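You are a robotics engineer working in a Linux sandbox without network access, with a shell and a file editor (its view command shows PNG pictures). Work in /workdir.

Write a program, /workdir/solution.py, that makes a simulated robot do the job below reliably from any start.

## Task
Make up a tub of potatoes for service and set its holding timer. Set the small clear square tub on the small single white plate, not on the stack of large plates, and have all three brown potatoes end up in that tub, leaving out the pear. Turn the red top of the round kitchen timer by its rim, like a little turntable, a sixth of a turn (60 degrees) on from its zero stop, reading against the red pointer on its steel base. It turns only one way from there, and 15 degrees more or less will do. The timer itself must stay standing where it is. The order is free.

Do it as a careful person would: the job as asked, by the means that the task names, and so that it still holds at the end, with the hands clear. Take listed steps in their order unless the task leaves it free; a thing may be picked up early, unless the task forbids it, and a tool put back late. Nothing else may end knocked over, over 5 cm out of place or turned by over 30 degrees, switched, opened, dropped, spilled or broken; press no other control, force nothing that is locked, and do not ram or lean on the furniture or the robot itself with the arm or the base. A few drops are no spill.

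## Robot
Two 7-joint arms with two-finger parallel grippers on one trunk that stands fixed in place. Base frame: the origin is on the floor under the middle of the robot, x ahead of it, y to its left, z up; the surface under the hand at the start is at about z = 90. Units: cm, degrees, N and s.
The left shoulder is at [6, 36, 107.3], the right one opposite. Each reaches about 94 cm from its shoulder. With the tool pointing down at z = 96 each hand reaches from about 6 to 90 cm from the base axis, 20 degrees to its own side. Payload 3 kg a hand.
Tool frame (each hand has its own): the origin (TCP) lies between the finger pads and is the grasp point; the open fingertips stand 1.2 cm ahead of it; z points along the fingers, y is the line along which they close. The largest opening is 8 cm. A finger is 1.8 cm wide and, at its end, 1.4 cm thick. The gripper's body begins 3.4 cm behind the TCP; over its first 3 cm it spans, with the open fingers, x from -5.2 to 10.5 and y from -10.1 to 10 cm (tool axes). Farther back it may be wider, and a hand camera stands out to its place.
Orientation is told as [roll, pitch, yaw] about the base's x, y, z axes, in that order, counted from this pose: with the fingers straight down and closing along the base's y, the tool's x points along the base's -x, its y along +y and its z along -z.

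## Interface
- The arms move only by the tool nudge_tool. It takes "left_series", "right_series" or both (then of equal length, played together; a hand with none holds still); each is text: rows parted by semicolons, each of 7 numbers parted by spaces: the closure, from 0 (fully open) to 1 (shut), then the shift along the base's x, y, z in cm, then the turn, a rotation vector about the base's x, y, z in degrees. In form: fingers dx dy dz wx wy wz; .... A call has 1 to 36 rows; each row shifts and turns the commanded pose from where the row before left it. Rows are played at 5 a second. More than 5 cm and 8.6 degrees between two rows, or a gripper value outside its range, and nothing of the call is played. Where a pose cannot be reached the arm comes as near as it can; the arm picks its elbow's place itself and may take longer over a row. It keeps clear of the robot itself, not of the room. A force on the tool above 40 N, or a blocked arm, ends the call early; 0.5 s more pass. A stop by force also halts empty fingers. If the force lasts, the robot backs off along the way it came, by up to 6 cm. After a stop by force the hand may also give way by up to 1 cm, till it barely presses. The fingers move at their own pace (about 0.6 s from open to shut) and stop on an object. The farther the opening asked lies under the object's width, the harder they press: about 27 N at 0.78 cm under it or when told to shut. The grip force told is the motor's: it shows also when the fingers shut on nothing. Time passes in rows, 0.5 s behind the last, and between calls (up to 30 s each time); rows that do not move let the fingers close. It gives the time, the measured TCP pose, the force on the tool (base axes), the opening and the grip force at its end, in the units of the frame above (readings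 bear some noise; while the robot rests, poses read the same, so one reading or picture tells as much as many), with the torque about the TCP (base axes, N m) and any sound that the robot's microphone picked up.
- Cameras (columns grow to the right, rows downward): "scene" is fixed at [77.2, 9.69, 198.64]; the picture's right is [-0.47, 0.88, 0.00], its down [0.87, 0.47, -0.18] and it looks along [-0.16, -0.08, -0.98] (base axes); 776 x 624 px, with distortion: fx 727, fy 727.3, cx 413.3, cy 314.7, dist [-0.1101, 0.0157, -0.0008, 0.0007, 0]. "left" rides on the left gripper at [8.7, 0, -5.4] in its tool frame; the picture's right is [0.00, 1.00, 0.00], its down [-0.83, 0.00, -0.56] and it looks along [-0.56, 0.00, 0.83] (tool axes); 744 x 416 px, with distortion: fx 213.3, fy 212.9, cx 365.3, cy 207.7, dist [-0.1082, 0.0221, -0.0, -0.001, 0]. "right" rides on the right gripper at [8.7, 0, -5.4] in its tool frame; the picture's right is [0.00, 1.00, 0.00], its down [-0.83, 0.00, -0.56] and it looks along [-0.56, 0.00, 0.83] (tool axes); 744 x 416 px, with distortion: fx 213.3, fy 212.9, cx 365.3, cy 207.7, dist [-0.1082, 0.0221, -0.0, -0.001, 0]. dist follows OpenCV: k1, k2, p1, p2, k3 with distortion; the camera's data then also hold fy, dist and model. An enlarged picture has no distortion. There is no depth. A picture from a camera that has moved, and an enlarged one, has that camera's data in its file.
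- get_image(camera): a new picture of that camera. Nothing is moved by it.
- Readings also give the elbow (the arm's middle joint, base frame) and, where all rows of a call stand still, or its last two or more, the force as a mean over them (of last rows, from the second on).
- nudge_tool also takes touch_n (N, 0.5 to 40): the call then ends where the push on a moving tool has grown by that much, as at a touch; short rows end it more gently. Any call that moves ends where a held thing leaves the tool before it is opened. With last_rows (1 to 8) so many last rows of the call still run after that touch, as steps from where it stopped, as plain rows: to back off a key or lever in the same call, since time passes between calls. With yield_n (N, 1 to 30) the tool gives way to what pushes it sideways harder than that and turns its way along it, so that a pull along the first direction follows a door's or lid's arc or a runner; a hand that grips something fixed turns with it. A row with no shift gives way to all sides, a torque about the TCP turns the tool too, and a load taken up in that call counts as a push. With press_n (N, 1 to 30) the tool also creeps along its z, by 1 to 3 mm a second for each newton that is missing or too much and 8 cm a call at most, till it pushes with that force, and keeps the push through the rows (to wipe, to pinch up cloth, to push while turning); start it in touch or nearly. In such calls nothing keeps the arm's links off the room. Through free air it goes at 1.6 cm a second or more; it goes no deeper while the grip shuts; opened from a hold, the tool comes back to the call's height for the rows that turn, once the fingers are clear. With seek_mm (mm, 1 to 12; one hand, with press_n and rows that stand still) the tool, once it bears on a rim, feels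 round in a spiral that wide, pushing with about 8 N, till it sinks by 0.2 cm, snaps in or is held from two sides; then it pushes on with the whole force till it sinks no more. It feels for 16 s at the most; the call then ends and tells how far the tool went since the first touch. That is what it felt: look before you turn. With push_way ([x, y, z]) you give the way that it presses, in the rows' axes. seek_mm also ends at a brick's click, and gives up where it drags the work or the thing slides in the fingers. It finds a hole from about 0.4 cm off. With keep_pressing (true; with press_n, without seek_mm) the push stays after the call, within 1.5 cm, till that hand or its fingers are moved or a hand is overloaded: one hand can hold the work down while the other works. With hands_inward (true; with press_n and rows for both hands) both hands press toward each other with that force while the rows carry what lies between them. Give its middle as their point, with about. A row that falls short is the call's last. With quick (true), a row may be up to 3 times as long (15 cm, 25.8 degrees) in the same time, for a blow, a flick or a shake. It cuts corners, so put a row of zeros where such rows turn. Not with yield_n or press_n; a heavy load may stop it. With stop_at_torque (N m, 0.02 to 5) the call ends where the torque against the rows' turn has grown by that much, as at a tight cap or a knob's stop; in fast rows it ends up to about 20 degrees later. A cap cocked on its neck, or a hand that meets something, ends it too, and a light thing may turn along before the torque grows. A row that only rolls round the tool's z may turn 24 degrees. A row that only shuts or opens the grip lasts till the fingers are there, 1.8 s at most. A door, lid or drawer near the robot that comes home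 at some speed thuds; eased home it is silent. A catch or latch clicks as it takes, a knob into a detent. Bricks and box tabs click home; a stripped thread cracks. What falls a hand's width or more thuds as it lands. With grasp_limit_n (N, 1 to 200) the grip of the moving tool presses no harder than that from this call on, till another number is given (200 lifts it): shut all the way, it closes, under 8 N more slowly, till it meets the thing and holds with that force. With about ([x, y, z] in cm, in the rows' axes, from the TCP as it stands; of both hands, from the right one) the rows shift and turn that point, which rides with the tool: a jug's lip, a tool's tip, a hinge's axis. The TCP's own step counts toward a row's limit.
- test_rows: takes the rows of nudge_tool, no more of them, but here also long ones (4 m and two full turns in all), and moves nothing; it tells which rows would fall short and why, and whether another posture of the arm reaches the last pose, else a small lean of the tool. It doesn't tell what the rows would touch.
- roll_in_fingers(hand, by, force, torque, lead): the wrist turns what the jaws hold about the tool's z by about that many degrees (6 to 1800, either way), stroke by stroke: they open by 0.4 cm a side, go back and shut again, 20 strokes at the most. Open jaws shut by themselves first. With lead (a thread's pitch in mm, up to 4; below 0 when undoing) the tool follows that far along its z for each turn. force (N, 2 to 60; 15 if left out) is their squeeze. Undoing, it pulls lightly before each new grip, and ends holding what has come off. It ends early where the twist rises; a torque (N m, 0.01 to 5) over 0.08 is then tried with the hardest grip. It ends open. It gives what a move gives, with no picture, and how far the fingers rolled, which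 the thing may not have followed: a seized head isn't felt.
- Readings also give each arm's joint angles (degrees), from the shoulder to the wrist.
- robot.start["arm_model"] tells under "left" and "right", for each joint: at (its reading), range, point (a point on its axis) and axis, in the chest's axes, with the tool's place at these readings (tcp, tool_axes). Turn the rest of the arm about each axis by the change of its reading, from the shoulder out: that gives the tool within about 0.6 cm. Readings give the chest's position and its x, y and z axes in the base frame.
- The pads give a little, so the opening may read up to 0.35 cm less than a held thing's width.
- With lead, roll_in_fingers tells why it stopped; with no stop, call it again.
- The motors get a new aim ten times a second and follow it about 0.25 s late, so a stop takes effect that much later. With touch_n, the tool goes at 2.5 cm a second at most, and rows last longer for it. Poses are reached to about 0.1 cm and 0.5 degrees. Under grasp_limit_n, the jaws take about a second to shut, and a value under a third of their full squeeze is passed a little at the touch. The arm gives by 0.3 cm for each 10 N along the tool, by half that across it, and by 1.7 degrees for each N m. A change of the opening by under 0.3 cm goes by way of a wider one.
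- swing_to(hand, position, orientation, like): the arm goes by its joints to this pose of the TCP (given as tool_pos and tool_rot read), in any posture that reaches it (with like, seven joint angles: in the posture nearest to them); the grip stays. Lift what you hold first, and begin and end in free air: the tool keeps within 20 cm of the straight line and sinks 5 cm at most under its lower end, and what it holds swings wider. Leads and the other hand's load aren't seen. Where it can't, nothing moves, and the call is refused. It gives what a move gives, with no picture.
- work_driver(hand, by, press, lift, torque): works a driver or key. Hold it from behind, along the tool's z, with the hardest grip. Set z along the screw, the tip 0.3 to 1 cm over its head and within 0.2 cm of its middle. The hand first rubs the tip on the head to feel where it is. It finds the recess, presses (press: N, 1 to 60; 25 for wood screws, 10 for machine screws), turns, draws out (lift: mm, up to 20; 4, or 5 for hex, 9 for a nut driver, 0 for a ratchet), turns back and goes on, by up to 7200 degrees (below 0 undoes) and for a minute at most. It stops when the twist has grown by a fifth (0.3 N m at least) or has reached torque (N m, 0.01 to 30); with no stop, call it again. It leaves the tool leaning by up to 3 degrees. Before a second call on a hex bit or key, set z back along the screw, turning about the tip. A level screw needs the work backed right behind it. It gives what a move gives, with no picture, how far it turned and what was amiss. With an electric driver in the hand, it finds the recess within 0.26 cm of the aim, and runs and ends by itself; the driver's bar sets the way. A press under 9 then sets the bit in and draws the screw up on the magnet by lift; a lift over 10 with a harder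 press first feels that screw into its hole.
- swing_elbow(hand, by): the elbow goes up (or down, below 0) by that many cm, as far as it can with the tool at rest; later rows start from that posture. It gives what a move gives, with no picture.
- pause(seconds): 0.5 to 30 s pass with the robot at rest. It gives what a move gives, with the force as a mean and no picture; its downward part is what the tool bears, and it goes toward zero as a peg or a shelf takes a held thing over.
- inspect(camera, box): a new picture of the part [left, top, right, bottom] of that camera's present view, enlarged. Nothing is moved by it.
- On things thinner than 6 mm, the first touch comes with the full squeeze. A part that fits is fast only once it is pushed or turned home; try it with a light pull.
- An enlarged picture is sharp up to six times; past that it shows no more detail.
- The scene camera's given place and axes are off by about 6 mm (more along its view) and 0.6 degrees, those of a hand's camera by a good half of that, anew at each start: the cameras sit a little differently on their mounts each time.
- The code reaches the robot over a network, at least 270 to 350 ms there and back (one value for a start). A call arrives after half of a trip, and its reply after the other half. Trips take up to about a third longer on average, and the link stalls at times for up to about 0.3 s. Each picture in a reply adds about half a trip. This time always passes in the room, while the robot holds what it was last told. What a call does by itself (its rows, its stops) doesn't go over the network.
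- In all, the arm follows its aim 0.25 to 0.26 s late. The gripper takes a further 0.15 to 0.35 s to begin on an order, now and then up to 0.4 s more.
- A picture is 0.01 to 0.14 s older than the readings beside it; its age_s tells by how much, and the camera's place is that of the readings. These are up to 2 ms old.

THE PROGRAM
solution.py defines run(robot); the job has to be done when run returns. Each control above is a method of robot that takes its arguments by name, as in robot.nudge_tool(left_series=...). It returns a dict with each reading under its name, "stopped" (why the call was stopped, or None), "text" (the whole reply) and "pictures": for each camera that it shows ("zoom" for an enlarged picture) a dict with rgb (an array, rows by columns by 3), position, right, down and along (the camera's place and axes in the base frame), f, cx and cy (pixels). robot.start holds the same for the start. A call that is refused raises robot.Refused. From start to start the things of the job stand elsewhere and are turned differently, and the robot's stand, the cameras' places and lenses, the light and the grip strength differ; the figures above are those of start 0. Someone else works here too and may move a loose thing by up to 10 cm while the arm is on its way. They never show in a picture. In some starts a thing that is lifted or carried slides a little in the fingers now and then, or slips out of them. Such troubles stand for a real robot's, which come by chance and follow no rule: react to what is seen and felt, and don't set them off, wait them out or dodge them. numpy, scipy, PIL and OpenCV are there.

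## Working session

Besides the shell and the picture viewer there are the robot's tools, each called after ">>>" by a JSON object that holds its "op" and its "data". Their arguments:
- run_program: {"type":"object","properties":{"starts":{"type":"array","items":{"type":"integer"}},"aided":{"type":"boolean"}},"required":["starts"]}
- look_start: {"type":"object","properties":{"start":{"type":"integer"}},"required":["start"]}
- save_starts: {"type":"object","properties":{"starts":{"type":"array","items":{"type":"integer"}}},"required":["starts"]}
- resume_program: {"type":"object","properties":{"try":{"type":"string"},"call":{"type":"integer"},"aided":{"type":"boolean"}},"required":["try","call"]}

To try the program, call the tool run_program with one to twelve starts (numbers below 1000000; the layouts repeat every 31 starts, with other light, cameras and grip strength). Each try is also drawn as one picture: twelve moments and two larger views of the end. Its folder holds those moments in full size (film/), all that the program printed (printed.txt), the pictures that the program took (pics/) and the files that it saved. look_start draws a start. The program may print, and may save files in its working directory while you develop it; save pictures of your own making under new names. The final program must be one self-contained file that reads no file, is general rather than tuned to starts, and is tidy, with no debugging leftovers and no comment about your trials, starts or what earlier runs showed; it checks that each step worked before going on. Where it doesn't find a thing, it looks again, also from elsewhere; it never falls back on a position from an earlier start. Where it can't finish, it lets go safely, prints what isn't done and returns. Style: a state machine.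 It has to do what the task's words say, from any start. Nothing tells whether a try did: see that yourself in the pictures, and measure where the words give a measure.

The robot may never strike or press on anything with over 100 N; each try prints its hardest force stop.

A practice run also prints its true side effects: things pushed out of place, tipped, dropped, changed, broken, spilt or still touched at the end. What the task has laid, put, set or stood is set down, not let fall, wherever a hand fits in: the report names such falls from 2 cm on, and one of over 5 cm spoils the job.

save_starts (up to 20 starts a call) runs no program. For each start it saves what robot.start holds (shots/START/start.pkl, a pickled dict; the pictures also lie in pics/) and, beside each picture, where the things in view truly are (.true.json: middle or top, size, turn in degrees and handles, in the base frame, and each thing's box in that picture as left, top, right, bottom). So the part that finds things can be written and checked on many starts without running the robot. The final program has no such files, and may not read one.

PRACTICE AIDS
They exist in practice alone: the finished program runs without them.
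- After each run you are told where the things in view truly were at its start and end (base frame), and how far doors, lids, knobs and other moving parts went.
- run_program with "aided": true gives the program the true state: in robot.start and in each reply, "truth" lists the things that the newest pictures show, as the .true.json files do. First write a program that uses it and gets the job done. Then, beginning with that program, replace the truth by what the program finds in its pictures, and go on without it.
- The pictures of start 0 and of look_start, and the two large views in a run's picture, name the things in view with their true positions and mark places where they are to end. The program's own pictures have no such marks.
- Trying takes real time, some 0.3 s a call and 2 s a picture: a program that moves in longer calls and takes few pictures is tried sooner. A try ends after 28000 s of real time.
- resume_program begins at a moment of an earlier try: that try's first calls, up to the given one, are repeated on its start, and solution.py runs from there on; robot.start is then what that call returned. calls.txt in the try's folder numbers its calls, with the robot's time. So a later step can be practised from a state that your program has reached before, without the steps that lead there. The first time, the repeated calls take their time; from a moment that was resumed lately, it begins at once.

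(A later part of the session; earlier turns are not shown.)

```bash
cd /workdir; mkdir -p dev view; cat > dev/summ.py <<'E'
import pickle, json, glob, sys
import numpy as np
for s in range(31):
    try: d=pickle.load(open(f'shots/{s}/start.pkl','rb'))
    except Exception as e: continue
    th={}
    for c in ['scene','left','right']:
        for t in json.load(open(f'shots/{s}/pics/000_{c}.true.json'))['things']:
            th[(t['name'],tuple(t['centre']))]=t
    print(s,'L',d['left_tool_pos'],d['left_tool_rot'],'R',d['right_tool_pos'],d['right_tool_rot'],'cam',d['pictures']['scene']['position'],d['pictures']['scene']['f'],'chest',d['chest position'])
    for k in sorted(th):
        t=th[k]
        print('    ',t['name'],t['centre'],t.get('size'),t.get('yaw'),t.get('axis',''),t.get('now',''),t.get('shut_open',''))
E
python3 dev/summ.py
```

```text
0 L [50.18, 30.73, 127.47] [0.0, 0.0, 0.0] R [54.15, -11.52, 125.37] [0.0, 0.0, 0.0] cam [ 77.2    9.69 198.64] 727.0 chest [0.01, -0.02, 107.3]
     clear tub [67.3, -3.1, 95.0] [17.6, 16.2, 10.0] -1.0   
     dial [57.3, 12.0, 94.8] None None [0.0, 0.0, -1.0] 0.0 [0.0, 355.0]
     kitchen timer [57.3, 12.0, 91.7] [6.2, 6.2, 3.4] 105.0   
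     pear [65.0, 37.0, 94.9] [6.9, 6.8, 9.7] 180.0   
     potato [63.0, 25.0, 92.6] [9.1, 6.5, 5.3] 180.0   
     potato [71.2, 11.8, 92.6] [9.1, 6.6, 5.3] -90.0   
     potato [75.7, 27.7, 92.6] [9.2, 6.4, 5.2] -113.0   
     side plate [69.0, -26.0, 91.0] [20.0, 19.7, 2.0] 180.0   
1 L [57.8, 36.62, 126.5] [0.0, 0.0, 0.0] R [50.11, -13.08, 129.44] [0.0, 0.0, 0.0] cam [ 62.6    8.68 198.81] 701.6 chest [-0.0, 0.02, 107.29]
     clear tub [61.1, 0.5, 95.0] [17.6, 16.2, 10.0] -92.0   
     dial [64.9, 17.2, 94.8] None None [0.0, 0.0, -1.0] 0.0 [0.0, 355.0]
     kitchen timer [64.9, 17.2, 91.7] [6.2, 6.2, 3.4] -90.0   
     pear [60.0, 42.0, 94.9] [6.9, 6.8, 9.7] 180.0   
     potato [55.7, 29.8, 92.6] [9.1, 6.5, 5.3] -119.0   
     potato [72.0, 32.0, 92.6] [9.2, 6.4, 5.2] 180.0   
     potato [73.2, 15.5, 92.6] [9.1, 6.6, 5.3] 89.0   
     side plate [64.0, -21.0, 91.0] [20.0, 19.7, 2.0] 180.0   
2 L [56.5, 33.69, 128.17] [0.0, 0.0, 0.0] R [45.36, -17.22, 131.11] [0.0, 0.0, 0.0] cam [ 57.61  17.14 197.97] 678.3 chest [-0.02, -0.0, 107.3]
     clear tub [71.0, -7.0, 95.0] [17.6, 16.2, 10.0] -180.0   
     dial [56.6, 14.1, 94.8] None None [0.0, 0.0, -1.0] 0.0 [0.0, 355.0]
     kitchen timer [56.6, 14.1, 91.7] [6.2, 6.2, 3.4] 75.0   
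     pear [65.0, 37.0, 94.9] [6.9, 6.8, 9.7] 180.0   
     potato [65.6, 24.6, 92.6] [9.1, 6.5, 5.3] -149.0   
     potato [68.4, 10.9, 92.6] [9.1, 6.6, 5.3] 104.0   
     potato [77.0, 27.0, 92.6] [9.2, 6.4, 5.2] -180.0   
     side plate [69.0, -26.0, 91.0] [20.0, 19.7, 2.0] -180.0   
3 L [59.64, 31.55, 128.35] [0.0, 0.0, 0.0] R [59.69, -19.45, 130.01] [0.0, 0.0, 0.0] cam [ 83.26  18.44 193.62] 635.3 chest [0.0, 0.01, 107.29]
     clear tub [71.0, -7.0, 95.0] [17.6, 16.2, 10.0] 180.0   
     dial [59.5, 7.9, 94.8] None None [0.0, 0.0, -1.0] 0.0 [0.0, 355.0]
     kitchen timer [59.5, 7.9, 91.7] [6.2, 6.2, 3.4] 166.0   
     pear [65.0, 37.0, 94.9] [6.9, 6.8, 9.7] 180.0   
     potato [65.1, 25.2, 92.6] [9.1, 6.5, 5.3] 179.0   
     potato [75.4, 14.2, 92.6] [9.1, 6.6, 5.3] 12.0   
     potato [77.0, 27.0, 92.6] [9.2, 6.4, 5.2] 180.0   
     side plate [69.0, -26.0, 91.0] [20.0, 19.7, 2.0] 180.0   
     tumbler [95.8, -9.9, 155.6] [8.0, 7.8, 9.2] -81.0   
4 L [58.39, 25.91, 122.98] [0.0, 0.0, -0.1] R [56.79, -17.74, 131.08] [0.0, 0.0, 0.0] cam [ 78.49  -1.79 232.  ] 798.7 chest [-0.01, -0.01, 107.29]
     clear tub [66.0, -7.0, 95.0] [17.6, 16.2, 10.0] 180.0   
     dial [58.9, 8.8, 94.8] None None [0.0, 0.0, -1.0] 0.0 [0.0, 355.0]
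     kitchen timer [58.9, 8.8, 91.7] [6.2, 6.2, 3.4] 59.0   
     pear [60.0, 37.0, 94.9] [6.9, 6.8, 9.7] 180.0   
     potato [61.0, 25.5, 92.6] [9.1, 6.5, 5.3] -179.0   
     potato [71.4, 12.9, 92.6] [9.1, 6.6, 5.3] -63.0   
     potato [72.0, 27.0, 92.6] [9.2, 6.4, 5.2] 180.0   
     side plate [64.0, -26.0, 91.0] [20.0, 19.7, 2.0] 180.0   
     tumbler [90.8, -19.9, 155.6] [8.0, 7.8, 9.2] -76.0   
     tumbler [90.8, -9.9, 155.6] [8.0, 7.8, 9.2] -81.0   
5 L [48.25, 32.61, 127.15] [0.0, 0.0, 0.0] R [57.91, -14.54, 125.44] [0.0, 0.0, 0.0] cam [ 89.74  18.05 192.74] 637.3 chest [-0.01, 0.01, 107.31]
     clear tub [61.8, 2.3, 95.0] [17.6, 16.2, 10.0] -169.0   
     dial [61.6, 17.1, 94.8] None None [0.0, 0.0, -1.0] 0.0 [0.0, 355.0]
     kitchen timer [61.6, 17.1, 91.7] [6.2, 6.2, 3.4] 97.0   
     pear [65.0, 42.0, 94.9] [6.9, 6.8, 9.7] 180.0   
     potato [63.7, 28.0, 92.6] [9.1, 6.5, 5.3] -144.0   
     potato [77.0, 32.0, 92.6] [9.2, 6.4, 5.2] -180.0   
     potato [77.5, 12.1, 92.6] [9.1, 6.6, 5.3] -91.0   
     side plate [69.0, -21.0, 91.0] [20.0, 19.7, 2.0] -180.0   
6 L [49.28, 29.98, 130.11] [0.0, 0.0, 0.0] R [51.88, -18.51, 131.84] [0.0, 0.0, -0.1] cam [ 53.01 -34.36 192.9 ] 643.5 chest [-0.02, 0.01, 107.31]
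     clear tub [76.0, -7.0, 95.0] [17.6, 16.2, 10.0] 180.0   
     dial [68.7, 9.9, 94.8] None None [0.0, 0.0, -1.0] 0.0 [0.0, 355.0]
     pear [70.0, 37.0, 94.9] [6.9, 6.8, 9.7] 180.0   
     potato [67.4, 24.5, 92.6] [9.1, 6.5, 5.3] 87.0   
     potato [81.2, 14.0, 92.6] [9.1, 6.6, 5.3] -1.0   
     potato [82.0, 27.0, 92.6] [9.2, 6.4, 5.2] 180.0   
     side plate [74.0, -26.0, 91.0] [20.0, 19.7, 2.0] 180.0   
7 L [50.65, 36.76, 129.68] [0.0, 0.0, 0.0] R [58.77, -14.12, 124.36] [0.0, 0.0, 0.0] cam [ 92.81 -17.32 227.7 ] 798.7 chest [-0.01, 0.0, 107.3]
     clear tub [71.0, -2.0, 95.0] [17.6, 16.2, 10.0] 180.0   
     dial [64.4, 12.5, 94.8] None None [0.0, 0.0, -1.0] 0.0 [0.0, 355.0]
     kitchen timer [64.4, 12.5, 91.7] [6.2, 6.2, 3.4] 40.0   
     pear [65.0, 42.0, 94.9] [6.9, 6.8, 9.7] 180.0   
     potato [61.8, 28.7, 92.6] [9.1, 6.5, 5.3] -97.0   
     potato [75.3, 15.2, 92.6] [9.1, 6.6, 5.3] -83.0   
     potato [77.0, 32.0, 92.6] [9.2, 6.4, 5.2] 180.0   
     side plate [69.0, -21.0, 91.0] [20.0, 19.7, 2.0] 180.0   
8 L [57.44, 32.66, 131.52] [0.0, 0.0, 0.0] R [47.09, -11.65, 130.62] [0.0, 0.0, 0.0] cam [ 94.88  25.93 227.05] 798.7 chest [0.01, -0.01, 107.29]
     clear tub [71.0, -2.0, 95.0] [17.6, 16.2, 10.0] -180.0   
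     dial [60.3, 18.9, 94.8] None None [0.0, 0.0, -1.0] 0.0 [0.0, 355.0]
     kitchen timer [60.3, 18.9, 91.7] [6.2, 6.2, 3.4] 151.0   
     pear [65.0, 42.0, 94.9] [6.9, 6.8, 9.7] 180.0   
     potato [65.7, 30.2, 92.6] [9.1, 6.5, 5.3] 117.0   
     potato [75.7, 17.8, 92.6] [9.1, 6.6, 5.3] 83.0   
     potato [77.0, 32.0, 92.6] [9.2, 6.4, 5.2] -180.0   
     side plate [69.0, -21.0, 91.0] [20.0, 19.7, 2.0] -180.0   
9 L [54.06, 30.49, 123.2] [0.0, 0.0, -0.1] R [58.45, -18.18, 125.93] [0.0, 0.0, 0.0] cam [ 67.4   -5.82 199.59] 681.1 chest [0.01, 0.0, 107.29]
     clear tub [71.0, -2.0, 95.0] [17.6, 16.2, 10.0] 180.0   
     dial [58.9, 17.5, 94.8] None None [0.0, 0.0, -1.0] 0.0 [0.0, 355.0]
     kitchen timer [58.9, 17.5, 91.7] [6.2, 6.2, 3.4] 121.0   
     pear [65.0, 42.0, 94.9] [6.9, 6.8, 9.7] 180.0   
     potato [63.0, 30.0, 92.6] [9.1, 6.5, 5.3] 180.0   
     potato [75.5, 16.4, 92.6] [9.1, 6.6, 5.3] 173.0   
     potato [77.0, 32.0, 92.6] [9.2, 6.4, 5.2] 180.0   
     side plate [69.0, -21.0, 91.0] [20.0, 19.7, 2.0] 180.0   
10 L [62.8, 28.17, 127.25] [0.0, 0.0, 0.0] R [52.87, -22.37, 121.83] [0.0, 0.0, 0.0] cam [ 74.73  -9.93 198.02] 664.2 chest [0.0, -0.02, 107.3]
     clear tub [71.0, -7.0, 95.0] [17.6, 16.2, 10.0] 180.0   
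     dial [68.5, 7.9, 94.8] None None [0.0, 0.0, -1.0] 0.0 [0.0, 355.0]
     kitchen timer [68.5, 7.9, 91.7] [6.2, 6.2, 3.4] -43.0   
     pear [65.0, 37.0, 94.9] [6.9, 6.8, 9.7] 180.0   
     potato [60.3, 24.0, 92.6] [9.1, 6.5, 5.3] 15.0   
     potato [77.0, 27.0, 92.6] [9.2, 6.4, 5.2] 180.0   
     potato [79.0, 13.0, 92.6] [9.1, 6.6, 5.3] 180.0   
     side plate [69.0, -26.0, 91.0] [20.0, 19.7, 2.0] 180.0   
11 L [56.04, 22.72, 121.16] [0.0, 0.0, 0.0] R [45.17, -17.68, 131.01] [0.0, 0.0, 0.0] cam [ 53.66  -9.53 199.31] 640.3 chest [-0.03, 0.02, 107.3]
     clear tub [66.0, -7.0, 95.0] [17.6, 16.2, 10.0] -180.0   
     dial [57.2, 9.0, 94.8] None None [0.0, 0.0, -1.0] 0.0 [0.0, 355.0]
     kitchen timer [57.2, 9.0, 91.7] [6.2, 6.2, 3.4] 15.0   
     pear [60.0, 37.0, 94.9] [6.9, 6.8, 9.7] 180.0   
     potato [59.8, 24.7, 92.6] [9.1, 6.5, 5.3] 73.0   
     potato [71.4, 13.0, 92.6] [9.1, 6.6, 5.3] 23.0   
     potato [72.0, 27.0, 92.6] [9.2, 6.4, 5.2] -180.0   
     side plate [64.0, -26.0, 91.0] [20.0, 19.7, 2.0] -180.0   
12 L [47.87, 36.03, 123.19] [0.0, 0.0, 0.0] R [56.63, -18.29, 126.31] [0.0, 0.0, 0.0] cam [ 72.7   27.56 195.14] 591.7 chest [0.02, -0.0, 107.31]
     clear tub [66.0, -2.0, 95.0] [17.6, 16.2, 10.0] 180.0   
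     dial [61.9, 11.3, 94.8] None None [0.0, 0.0, -1.0] 0.0 [0.0, 355.0]
     kitchen timer [61.9, 11.3, 91.7] [6.2, 6.2, 3.4] 167.0   
     pear [60.0, 42.0, 94.9] [6.9, 6.8, 9.7] 180.0   
     potato [58.0, 30.0, 92.6] [9.1, 6.5, 5.3] 180.0   
     potato [68.8, 22.6, 92.6] [9.1, 6.6, 5.3] -1.0   
     potato [71.8, 33.3, 92.6] [9.2, 6.4, 5.2] -99.0   
     side plate [64.0, -21.0, 91.0] [20.0, 19.7, 2.0] 180.0   
13 L [58.49, 35.64, 129.79] [0.0, 0.0, 0.0] R [50.13, -20.66, 123.25] [0.0, 0.0, 0.0] cam [ 71.89 -22.69 192.81] 710.6 chest [0.0, -0.01, 107.3]
     clear tub [65.5, -4.1, 95.0] [17.6, 16.2, 10.0] -89.0   
     dial [57.5, 12.6, 94.8] None None [0.0, 0.0, -1.0] 0.0 [0.0, 355.0]
     kitchen timer [57.5, 12.6, 91.7] [6.2, 6.2, 3.4] -123.0   
     pear [60.0, 37.0, 94.9] [6.9, 6.8, 9.7] 180.0   
     potato [60.0, 23.9, 92.6] [9.1, 6.5, 5.3] 104.0   
     potato [72.0, 27.0, 92.6] [9.2, 6.4, 5.2] -180.0   
     potato [74.0, 13.0, 92.6] [9.1, 6.6, 5.3] -180.0   
     side plate [64.0, -26.0, 91.0] [20.0, 19.7, 2.0] -180.0   
14 L [46.0, 24.05, 126.89] [0.0, 0.0, 0.0] R [47.91, -7.67, 128.87] [0.0, 0.0, 0.0] cam [ 67.12   6.88 199.53] 616.1 chest [-0.0, 0.0, 107.3]
     clear tub [65.6, -0.4, 95.0] [17.6, 16.2, 10.0] 91.0   
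     dial [60.0, 17.6, 94.8] None None [0.0, 0.0, -1.0] 0.0 [0.0, 355.0]
     kitchen timer [60.0, 17.6, 91.7] [6.2, 6.2, 3.4] 131.0   
     pear [65.0, 42.0, 94.9] [6.9, 6.8, 9.7] 180.0   
     potato [64.1, 29.5, 92.6] [9.1, 6.5, 5.3] 138.0   
     potato [76.5, 18.8, 92.6] [9.1, 6.6, 5.3] 51.0   
     potato [77.0, 32.0, 92.6] [9.2, 6.4, 5.2] 180.0   
     side plate [69.0, -21.0, 91.0] [20.0, 19.7, 2.0] 180.0   
15 L [54.05, 23.73, 125.2] [0.0, 0.0, 0.0] R [53.3, -18.17, 122.19] [0.0, 0.0, -0.1] cam [ 63.78 -10.51 200.39] 635.6 chest [0.0, 0.01, 107.29]
     clear tub [67.5, -3.1, 95.0] [17.6, 16.2, 10.0] -85.0   
     dial [62.7, 15.0, 94.8] None None [0.0, 0.0, -1.0] 0.0 [0.0, 355.0]
     kitchen timer [62.7, 15.0, 91.7] [6.2, 6.2, 3.4] 178.0   
     pear [65.0, 37.0, 94.9] [6.9, 6.8, 9.7] 180.0   
     potato [62.3, 25.1, 92.6] [9.1, 6.5, 5.3] 168.0   
     potato [75.4, 13.9, 92.6] [9.1, 6.6, 5.3] -92.0   
     potato [76.3, 29.3, 92.6] [9.2, 6.4, 5.2] 18.0   
     side plate [69.0, -26.0, 91.0] [20.0, 19.7, 2.0] 180.0   
16 L [58.03, 28.83, 127.06] [0.0, 0.0, 0.0] R [56.21, -22.24, 131.05] [0.0, 0.0, 0.0] cam [ 63.38   3.62 199.18] 649.0 chest [-0.0, -0.0, 107.32]
     clear tub [76.0, -7.0, 95.0] [17.6, 16.2, 10.0] 180.0   
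     dial [71.7, 6.5, 94.8] None None [0.0, 0.0, -1.0] 0.0 [0.0, 355.0]
     kitchen timer [71.7, 6.5, 91.7] [6.2, 6.2, 3.4] 110.0   
     pear [70.0, 37.0, 94.9] [6.9, 6.8, 9.7] 180.0   
     potato [68.0, 25.0, 92.6] [9.1, 6.5, 5.3] 180.0   
     potato [76.5, 16.2, 92.6] [9.1, 6.6, 5.3] -10.0   
     potato [82.0, 27.0, 92.6] [9.2, 6.4, 5.2] 180.0   
     side plate [74.0, -26.0, 91.0] [20.0, 19.7, 2.0] 180.0   
17 L [47.96, 26.53, 124.18] [0.0, 0.0, 0.0] R [57.55, -19.99, 125.44] [0.0, 0.0, 0.0] cam [ 96.42 -14.01 227.8 ] 798.7 chest [0.01, 0.0, 107.32]
     clear tub [71.0, -2.0, 95.0] [17.6, 16.2, 10.0] -180.0   
     dial [66.1, 11.6, 94.8] None None [0.0, 0.0, -1.0] 0.0 [0.0, 355.0]
     kitchen timer [66.1, 11.6, 91.7] [6.2, 6.2, 3.4] -162.0   
     pear [65.0, 42.0, 94.9] [6.9, 6.8, 9.7] 180.0   
     potato [62.3, 28.9, 92.6] [9.1, 6.5, 5.3] -101.0   
     potato [75.2, 22.1, 92.6] [9.1, 6.6, 5.3] -5.0   
     potato [77.0, 32.0, 92.6] [9.2, 6.4, 5.2] -180.0   
     side plate [69.0, -21.0, 91.0] [20.0, 19.7, 2.0] -180.0   
18 L [57.15, 33.26, 124.36] [0.0, 0.0, 0.0] R [51.86, -10.66, 130.67] [0.0, 0.0, 0.0] cam [ 85.77  25.01 193.92] 614.7 chest [-0.01, 0.01, 107.31]
     clear tub [67.9, 0.5, 95.0] [17.6, 16.2, 10.0] -99.0   
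     dial [70.2, 17.2, 94.8] None None [0.0, 0.0, -1.0] 0.0 [0.0, 355.0]
     kitchen timer [70.2, 17.2, 91.7] [6.2, 6.2, 3.4] -160.0   
     pear [70.0, 42.0, 94.9] [6.9, 6.8, 9.7] 180.0   
     potato [66.8, 28.6, 92.6] [9.1, 6.5, 5.3] -120.0   
     potato [80.7, 22.0, 92.6] [9.1, 6.6, 5.3] -169.0   
     potato [82.0, 32.0, 92.6] [9.2, 6.4, 5.2] 180.0   
     side plate [74.0, -21.0, 91.0] [20.0, 19.7, 2.0] 180.0   
19 L [55.56, 40.09, 125.7] [0.0, 0.0, 0.0] R [56.09, -10.51, 121.86] [0.0, 0.0, 0.0] cam [ 69.35   8.62 197.31] 654.4 chest [-0.0, -0.0, 107.29]
     clear tub [65.1, -0.1, 95.0] [17.6, 16.2, 10.0] -174.0   
     dial [66.6, 17.1, 94.8] None None [0.0, 0.0, -1.0] 0.0 [0.0, 355.0]
     kitchen timer [66.6, 17.1, 91.7] [6.2, 6.2, 3.4] -161.0   
     pear [65.0, 42.0, 94.9] [6.9, 6.8, 9.7] 180.0   
     potato [61.2, 29.3, 92.6] [9.1, 6.5, 5.3] -135.0   
     potato [76.8, 17.2, 92.6] [9.1, 6.6, 5.3] -95.0   
     potato [77.0, 32.0, 92.6] [9.2, 6.4, 5.2] -180.0   
     side plate [69.0, -21.0, 91.0] [20.0, 19.7, 2.0] -180.0   
20 L [59.34, 35.43, 123.86] [0.0, 0.0, 0.0] R [51.06, -10.26, 127.01] [0.0, 0.0, -0.1] cam [ 84.35  -3.9  194.49] 798.7 chest [0.01, 0.0, 107.31]
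     clear tub [70.8, -2.5, 95.0] [17.6, 16.2, 10.0] 0.0   
     dial [63.7, 14.9, 94.8] None None [0.0, 0.0, -1.0] 0.0 [0.0, 355.0]
     kitchen timer [63.7, 14.9, 91.7] [6.2, 6.2, 3.4] 114.0   
     pear [65.0, 37.0, 94.9] [6.9, 6.8, 9.7] 180.0   
     potato [63.0, 25.0, 92.6] [9.1, 6.5, 5.3] 180.0   
     potato [75.4, 27.3, 92.6] [9.2, 6.4, 5.2] -22.0   
     potato [76.4, 16.1, 92.6] [9.1, 6.6, 5.3] -19.0   
     side plate [65.1, -24.1, 91.0] [20.0, 19.7, 2.0] 172.0   
21 L [59.13, 34.71, 124.93] [0.0, 0.0, -0.1] R [60.06, -15.93, 123.24] [0.0, 0.0, 0.0] cam [ 86.23  28.27 227.35] 798.7 chest [0.0, -0.02, 107.3]
     clear tub [71.0, -7.0, 95.0] [17.6, 16.2, 10.0] 180.0   
     dial [56.5, 6.9, 94.8] None None [0.0, 0.0, -1.0] 0.0 [0.0, 355.0]
     kitchen timer [56.5, 6.9, 91.7] [6.2, 6.2, 3.4] -81.0   
     pear [65.0, 37.0, 94.9] [6.9, 6.8, 9.7] 180.0   
     potato [59.8, 24.1, 92.6] [9.1, 6.5, 5.3] -139.0   
     potato [75.5, 11.5, 92.6] [9.1, 6.6, 5.3] -99.0   
     potato [77.0, 27.0, 92.6] [9.2, 6.4, 5.2] 180.0   
     side plate [69.0, -26.0, 91.0] [20.0, 19.7, 2.0] 180.0   
22 L [60.23, 21.55, 126.06] [0.0, 0.0, 0.0] R [50.64, -18.53, 122.13] [0.0, 0.0, 0.0] cam [ 93.94   9.81 192.56] 688.3 chest [0.01, -0.02, 107.3]
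     clear tub [76.0, -12.0, 95.0] [17.6, 16.2, 10.0] 180.0   
     dial [70.4, 10.2, 94.8] None None [0.0, 0.0, -1.0] 0.0 [0.0, 355.0]
     kitchen timer [70.4, 10.2, 91.7] [6.2, 6.2, 3.4] 103.0   
     pear [70.0, 32.0, 94.9] [6.9, 6.8, 9.7] 180.0   
     potato [68.0, 20.0, 92.6] [9.1, 6.5, 5.3] 180.0   
     potato [80.6, 5.3, 92.6] [9.1, 6.6, 5.3] -176.0   
     potato [82.0, 22.0, 92.6] [9.2, 6.4, 5.2] 180.0   
     side plate [74.0, -31.0, 91.0] [20.0, 19.7, 2.0] 180.0   
23 L [47.0, 22.13, 131.99] [0.0, 0.0, 0.0] R [65.12, -22.28, 124.61] [0.0, 0.0, 0.0] cam [ 68.68  12.8  197.95] 692.6 chest [0.0, 0.0, 107.3]
     clear tub [71.0, -7.0, 95.0] [17.6, 16.2, 10.0] 180.0   
     dial [60.7, 9.0, 94.8] None None [0.0, 0.0, -1.0] 0.0 [0.0, 355.0]
     kitchen timer [60.7, 9.0, 91.7] [6.2, 6.2, 3.4] -25.0   
     pear [65.0, 37.0, 94.9] [6.9, 6.8, 9.7] 180.0   
     potato [62.7, 23.8, 92.6] [9.1, 6.5, 5.3] -73.0   
     potato [76.4, 15.1, 92.6] [9.1, 6.6, 5.3] 48.0   
     potato [77.0, 27.0, 92.6] [9.2, 6.4, 5.2] 180.0   
     side plate [69.0, -26.0, 91.0] [20.0, 19.7, 2.0] 180.0   
     washing up bowl [99.0, -19.0, 97.5] [36.0, 32.0, 15.0] -90.0   
24 L [54.81, 40.59, 125.85] [0.0, 0.0, 0.0] R [65.45, -22.6, 122.29] [0.0, 0.0, 0.0] cam [ 57.75  17.67 197.04] 643.0 chest [-0.02, 0.03, 107.29]
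     clear tub [68.0, -0.3, 95.0] [17.6, 16.2, 10.0] -179.0   
     dial [60.6, 20.8, 94.8] None None [0.0, 0.0, -1.0] 0.0 [0.0, 355.0]
     drying cloth [73.9, -48.1, 90.3] None None   
     kitchen timer [60.6, 20.8, 91.7] [6.2, 6.2, 3.4] 76.0   
     pear [65.0, 42.0, 94.9] [6.9, 6.8, 9.7] 180.0   
     potato [63.0, 30.0, 92.6] [9.1, 6.5, 5.3] -180.0   
     potato [73.2, 16.8, 92.6] [9.1, 6.6, 5.3] 78.0   
     potato [77.0, 32.0, 92.6] [9.2, 6.4, 5.2] -180.0   
     side plate [69.0, -21.0, 91.0] [20.0, 19.7, 2.0] -180.0   
     washing up bowl [99.0, -14.0, 97.5] [36.0, 32.0, 15.0] -90.0   
25 L [48.82, 23.67, 124.57] [0.0, 0.0, 0.0] R [49.64, -17.42, 125.47] [0.0, 0.0, 0.0] cam [ 82.78  -0.61 197.19] 798.7 chest [0.01, -0.02, 107.29]
     clear tub [63.4, -4.0, 95.0] [17.6, 16.2, 10.0] -17.0   
     dial [63.1, 14.0, 94.8] None None [0.0, 0.0, -1.0] 0.0 [0.0, 355.0]
     kitchen timer [63.1, 14.0, 91.7] [6.2, 6.2, 3.4] -106.0   
     pear [65.0, 37.0, 94.9] [6.9, 6.8, 9.7] 180.0   
     potato [63.0, 25.0, 92.6] [9.1, 6.5, 5.3] 180.0   
     potato [75.2, 27.7, 92.6] [9.2, 6.4, 5.2] -129.0   
     potato [75.3, 13.3, 92.6] [9.1, 6.6, 5.3] -50.0   
     side plate [69.0, -26.0, 91.0] [20.0, 19.7, 2.0] 180.0   
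26 L [55.94, 35.82, 129.92] [0.0, 0.0, 0.0] R [59.19, -22.48, 122.86] [0.0, 0.0, 0.0] cam [ 61.7    9.62 197.41] 758.3 chest [0.0, -0.0, 107.3]
     clear tub [65.6, -4.9, 95.0] [17.6, 16.2, 10.0] 11.0   
     dial [54.1, 10.9, 94.8] None None [0.0, 0.0, -1.0] 0.0 [0.0, 355.0]
     pear [60.0, 37.0, 94.9] [6.9, 6.8, 9.7] 180.0   
     potato [60.3, 24.7, 92.6] [9.1, 6.5, 5.3] 170.0   
     potato [65.5, 10.9, 92.6] [9.1, 6.6, 5.3] -3.0   
     potato [72.0, 27.0, 92.6] [9.2, 6.4, 5.2] 180.0   
     side plate [64.0, -26.0, 91.0] [20.0, 19.7, 2.0] 180.0   
     washing up bowl [94.0, -19.0, 97.5] [36.0, 32.0, 15.0] -90.0   
27 L [58.45, 32.0, 129.6] [0.0, 0.0, 0.0] R [47.69, -8.85, 130.79] [0.0, 0.0, -0.1] cam [ 61.05   8.32 199.23] 645.1 chest [-0.02, 0.01, 107.29]
     clear tub [76.0, -2.0, 95.0] [17.6, 16.2, 10.0] 180.0   
     dial [68.0, 12.3, 94.8] None None [0.0, 0.0, -1.0] 0.0 [0.0, 355.0]
     kitchen timer [68.0, 12.3, 91.7] [6.2, 6.2, 3.4] 109.0   
     pear [70.0, 42.0, 94.9] [6.9, 6.8, 9.7] 180.0   
     potato [67.7, 28.5, 92.6] [9.1, 6.5, 5.3] -69.0   
     potato [80.0, 18.1, 92.6] [9.1, 6.6, 5.3] -27.0   
     potato [82.0, 32.0, 92.6] [9.2, 6.4, 5.2] 180.0   
     side plate [74.0, -21.0, 91.0] [20.0, 19.7, 2.0] 180.0   
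28 L [57.29, 28.97, 129.22] [0.0, 0.0, 0.0] R [52.43, -16.15, 131.52] [0.0, 0.0, 0.0] cam [ 97.91  -8.16 192.41] 750.4 chest [-0.01, 0.0, 107.3]
     clear tub [76.0, -2.0, 95.0] [17.6, 16.2, 10.0] 180.0   
     dial [66.3, 12.1, 94.8] None None [0.0, 0.0, -1.0] 0.0 [0.0, 355.0]
     kitchen timer [66.3, 12.1, 91.7] [6.2, 6.2, 3.4] -20.0   
     pear [70.0, 42.0, 94.9] [6.9, 6.8, 9.7] 180.0   
     potato [66.8, 30.0, 92.6] [9.1, 6.5, 5.3] -13.0   
     potato [78.8, 15.7, 92.6] [9.1, 6.6, 5.3] 151.0   
     potato [82.0, 32.0, 92.6] [9.2, 6.4, 5.2] 180.0   
     side plate [74.0, -21.0, 91.0] [20.0, 19.7, 2.0] 180.0   
29 L [51.16, 26.09, 121.47] [0.0, 0.0, 0.0] R [63.68, -23.32, 125.57] [0.0, 0.0, 0.0] cam [ 67.88  24.63 194.08] 638.0 chest [-0.01, 0.01, 107.3]
     clear tub [65.7, -11.1, 95.0] [17.6, 16.2, 10.0] 176.0   
     dial [56.6, 10.7, 94.8] None None [0.0, 0.0, -1.0] 0.0 [0.0, 355.0]
     kitchen timer [56.6, 10.7, 91.7] [6.2, 6.2, 3.4] 178.0   
     pear [65.0, 32.0, 94.9] [6.9, 6.8, 9.7] 180.0   
     potato [63.0, 20.0, 92.6] [9.1, 6.5, 5.3] -180.0   
     potato [77.0, 22.0, 92.6] [9.2, 6.4, 5.2] -180.0   
     potato [77.1, 12.7, 92.6] [9.1, 6.6, 5.3] -1.0   
     side plate [69.0, -31.0, 91.0] [20.0, 19.7, 2.0] -180.0   
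30 L [52.17, 35.33, 129.26] [0.0, 0.0, 0.0] R [47.4, -10.34, 129.89] [0.0, 0.0, -0.1] cam [ 47.51   4.06 233.72] 798.7 chest [0.01, 0.0, 107.29]
     clear tub [68.6, -5.3, 95.0] [17.6, 16.2, 10.0] -86.0   
     dial [57.0, 16.5, 94.8] None None [0.0, 0.0, -1.0] 0.0 [0.0, 355.0]
     kitchen timer [57.0, 16.5, 91.7] [6.2, 6.2, 3.4] 4.0   
     pear [65.0, 37.0, 94.9] [6.9, 6.8, 9.7] 180.0   
     potato [65.6, 25.1, 92.6] [9.1, 6.5, 5.3] 178.0   
     potato [75.1, 15.6, 92.6] [9.1, 6.6, 5.3] -3.0   
     potato [77.0, 27.0, 92.6] [9.2, 6.4, 5.2] 180.0   
     side plate [69.0, -26.0, 91.0] [20.0, 19.7, 2.0] 180.0   
```

```bash
cd /workdir; cat > dev/mont.py <<'E'
import pickle, cv2, numpy as np, sys
def mont(ims, cols, scale=1.0):
    ims=[cv2.resize(i,None,fx=scale,fy=scale,interpolation=cv2.INTER_AREA if scale<1 else cv2.INTER_CUBIC) for i in ims]
    h=max(i.shape[0] for i in ims); w=max(i.shape[1] for i in ims)
    rows=(len(ims)+cols-1)//cols
    out=np.zeros((rows*h,cols*w,3),np.uint8)
    for k,i in enumerate(ims):
        if i.ndim==2: i=np.dstack([i]*3)
        out[k//cols*h:k//cols*h+i.shape[0],k%cols*w:k%cols*w+i.shape[1]]=i
    return out
def save(p,rgb): cv2.imwrite(p,rgb[...,::-1])
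if __name__=='__main__':
    for n,ss in enumerate([range(0,12),range(12,24),range(24,31)]):
        ims=[]
        for s in ss:
            d=pickle.load(open(f'shots/{s}/start.pkl','rb'))
            im=d['pictures']['scene']['rgb'].copy()
            cv2.putText(im,str(s),(10,40),0,1.3,(255,255,0),3)
            ims.append(im)
        save(f'view/scene{n}.png',mont(ims,4,0.6))
E
python3 dev/mont.py
```

```text
(no output)
```

View /workdir/view/scene0.png

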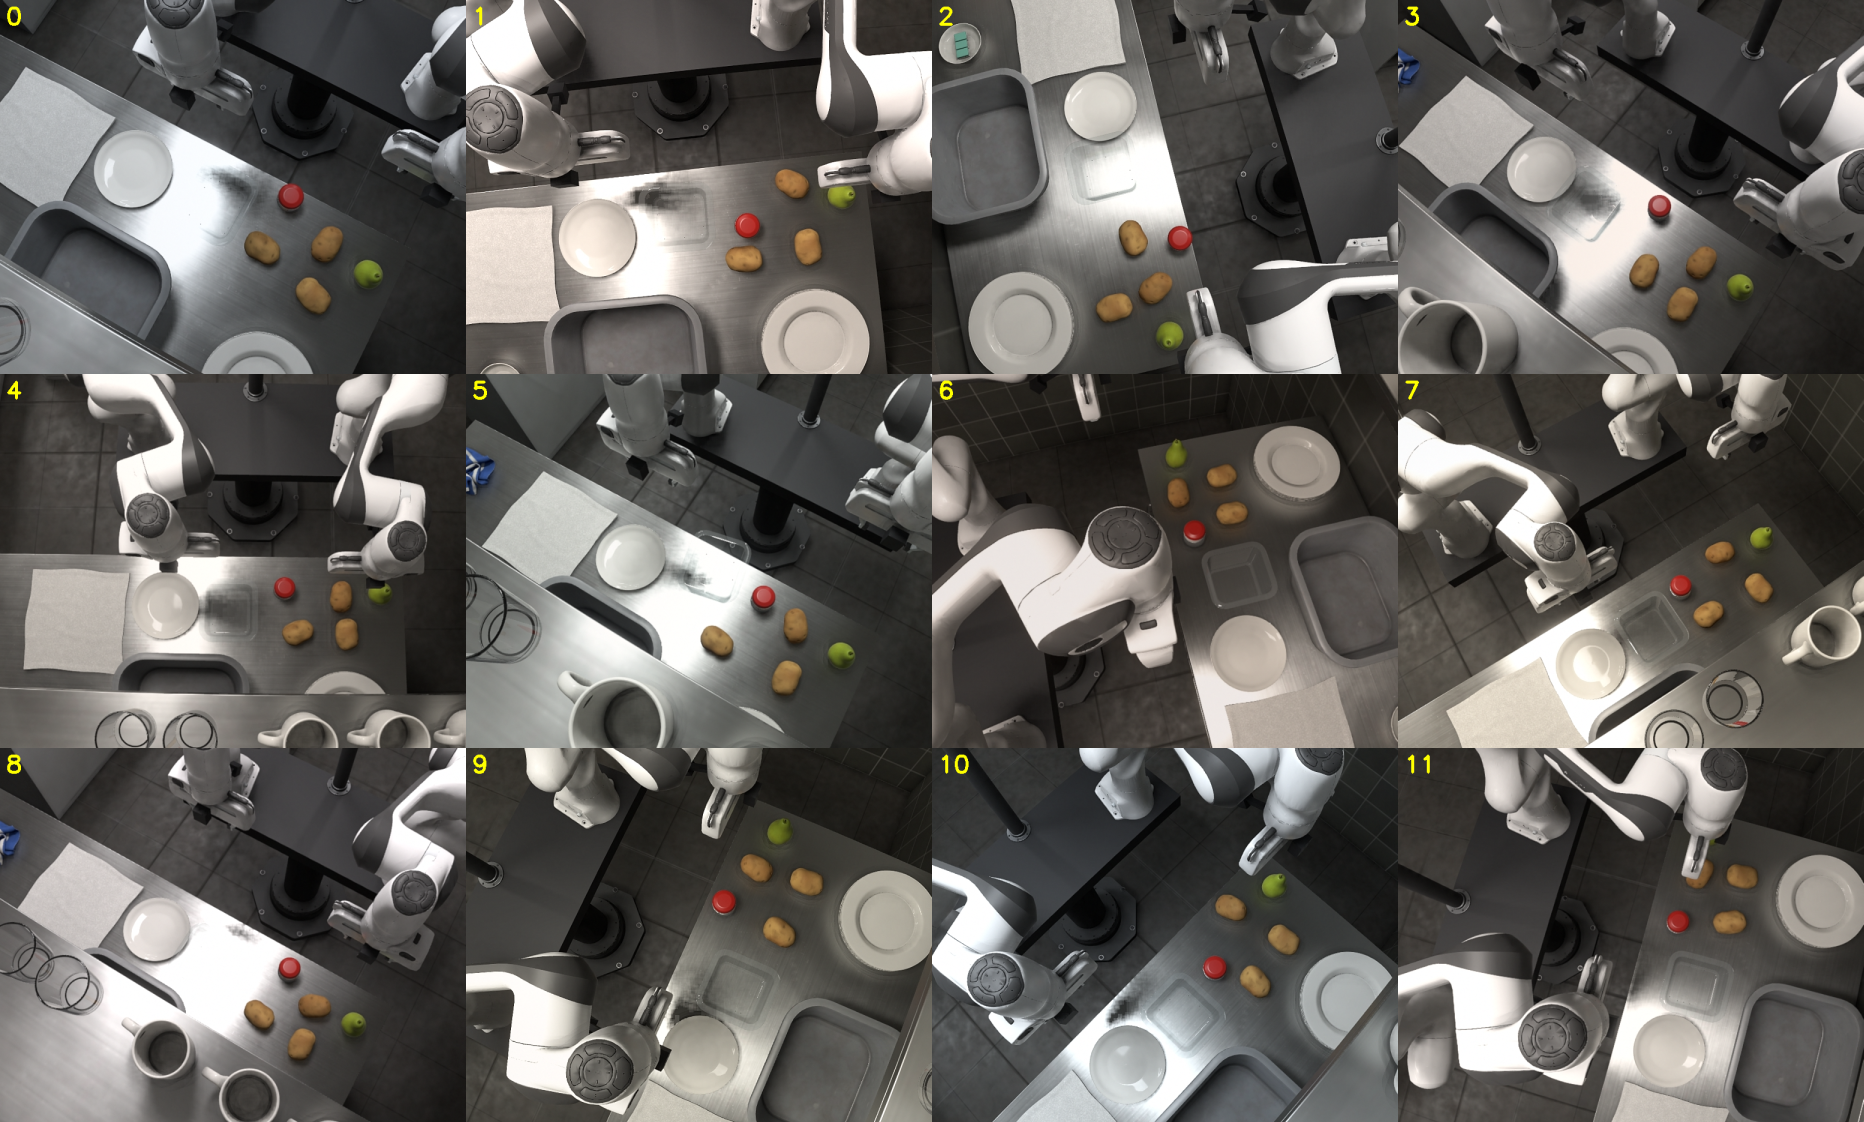

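View /workdir/view/scene1.png

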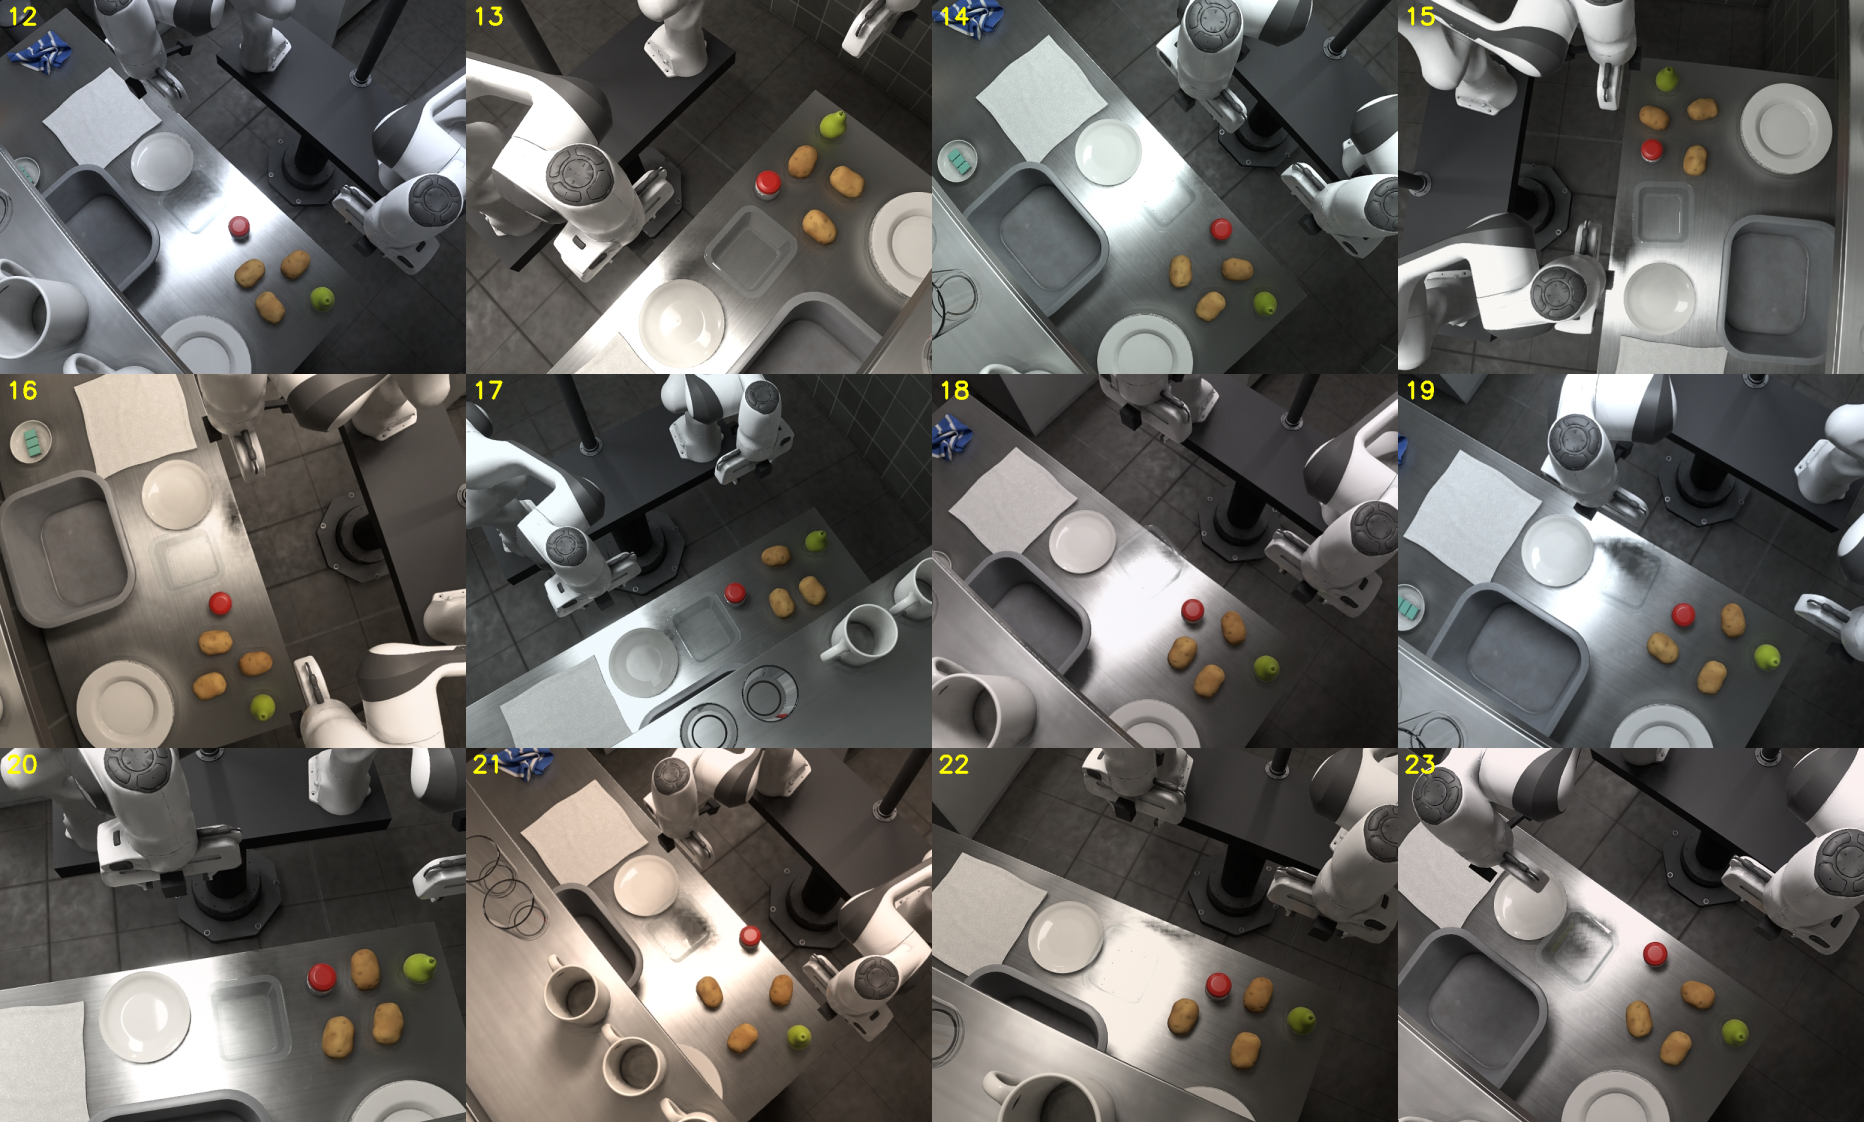

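```bash
cd /workdir; cat > dev/m2.py <<'E'
import sys; sys.path.insert(0,'dev')
from mont import *
ims=[]
for s in [1,3,5,8,22,18]:
    d=pickle.load(open(f'shots/{s}/start.pkl','rb'))
    for c in ['right','left']:
        im=d['pictures'][c]['rgb'][60:330,100:640].copy()
        cv2.putText(im,str(s),(10,30),0,1,(255,255,0),2)
        ims.append(im)
save('view/hand.png',mont(ims,3,1.2))
E
python3 dev/m2.py
```

```text
(no output)
```

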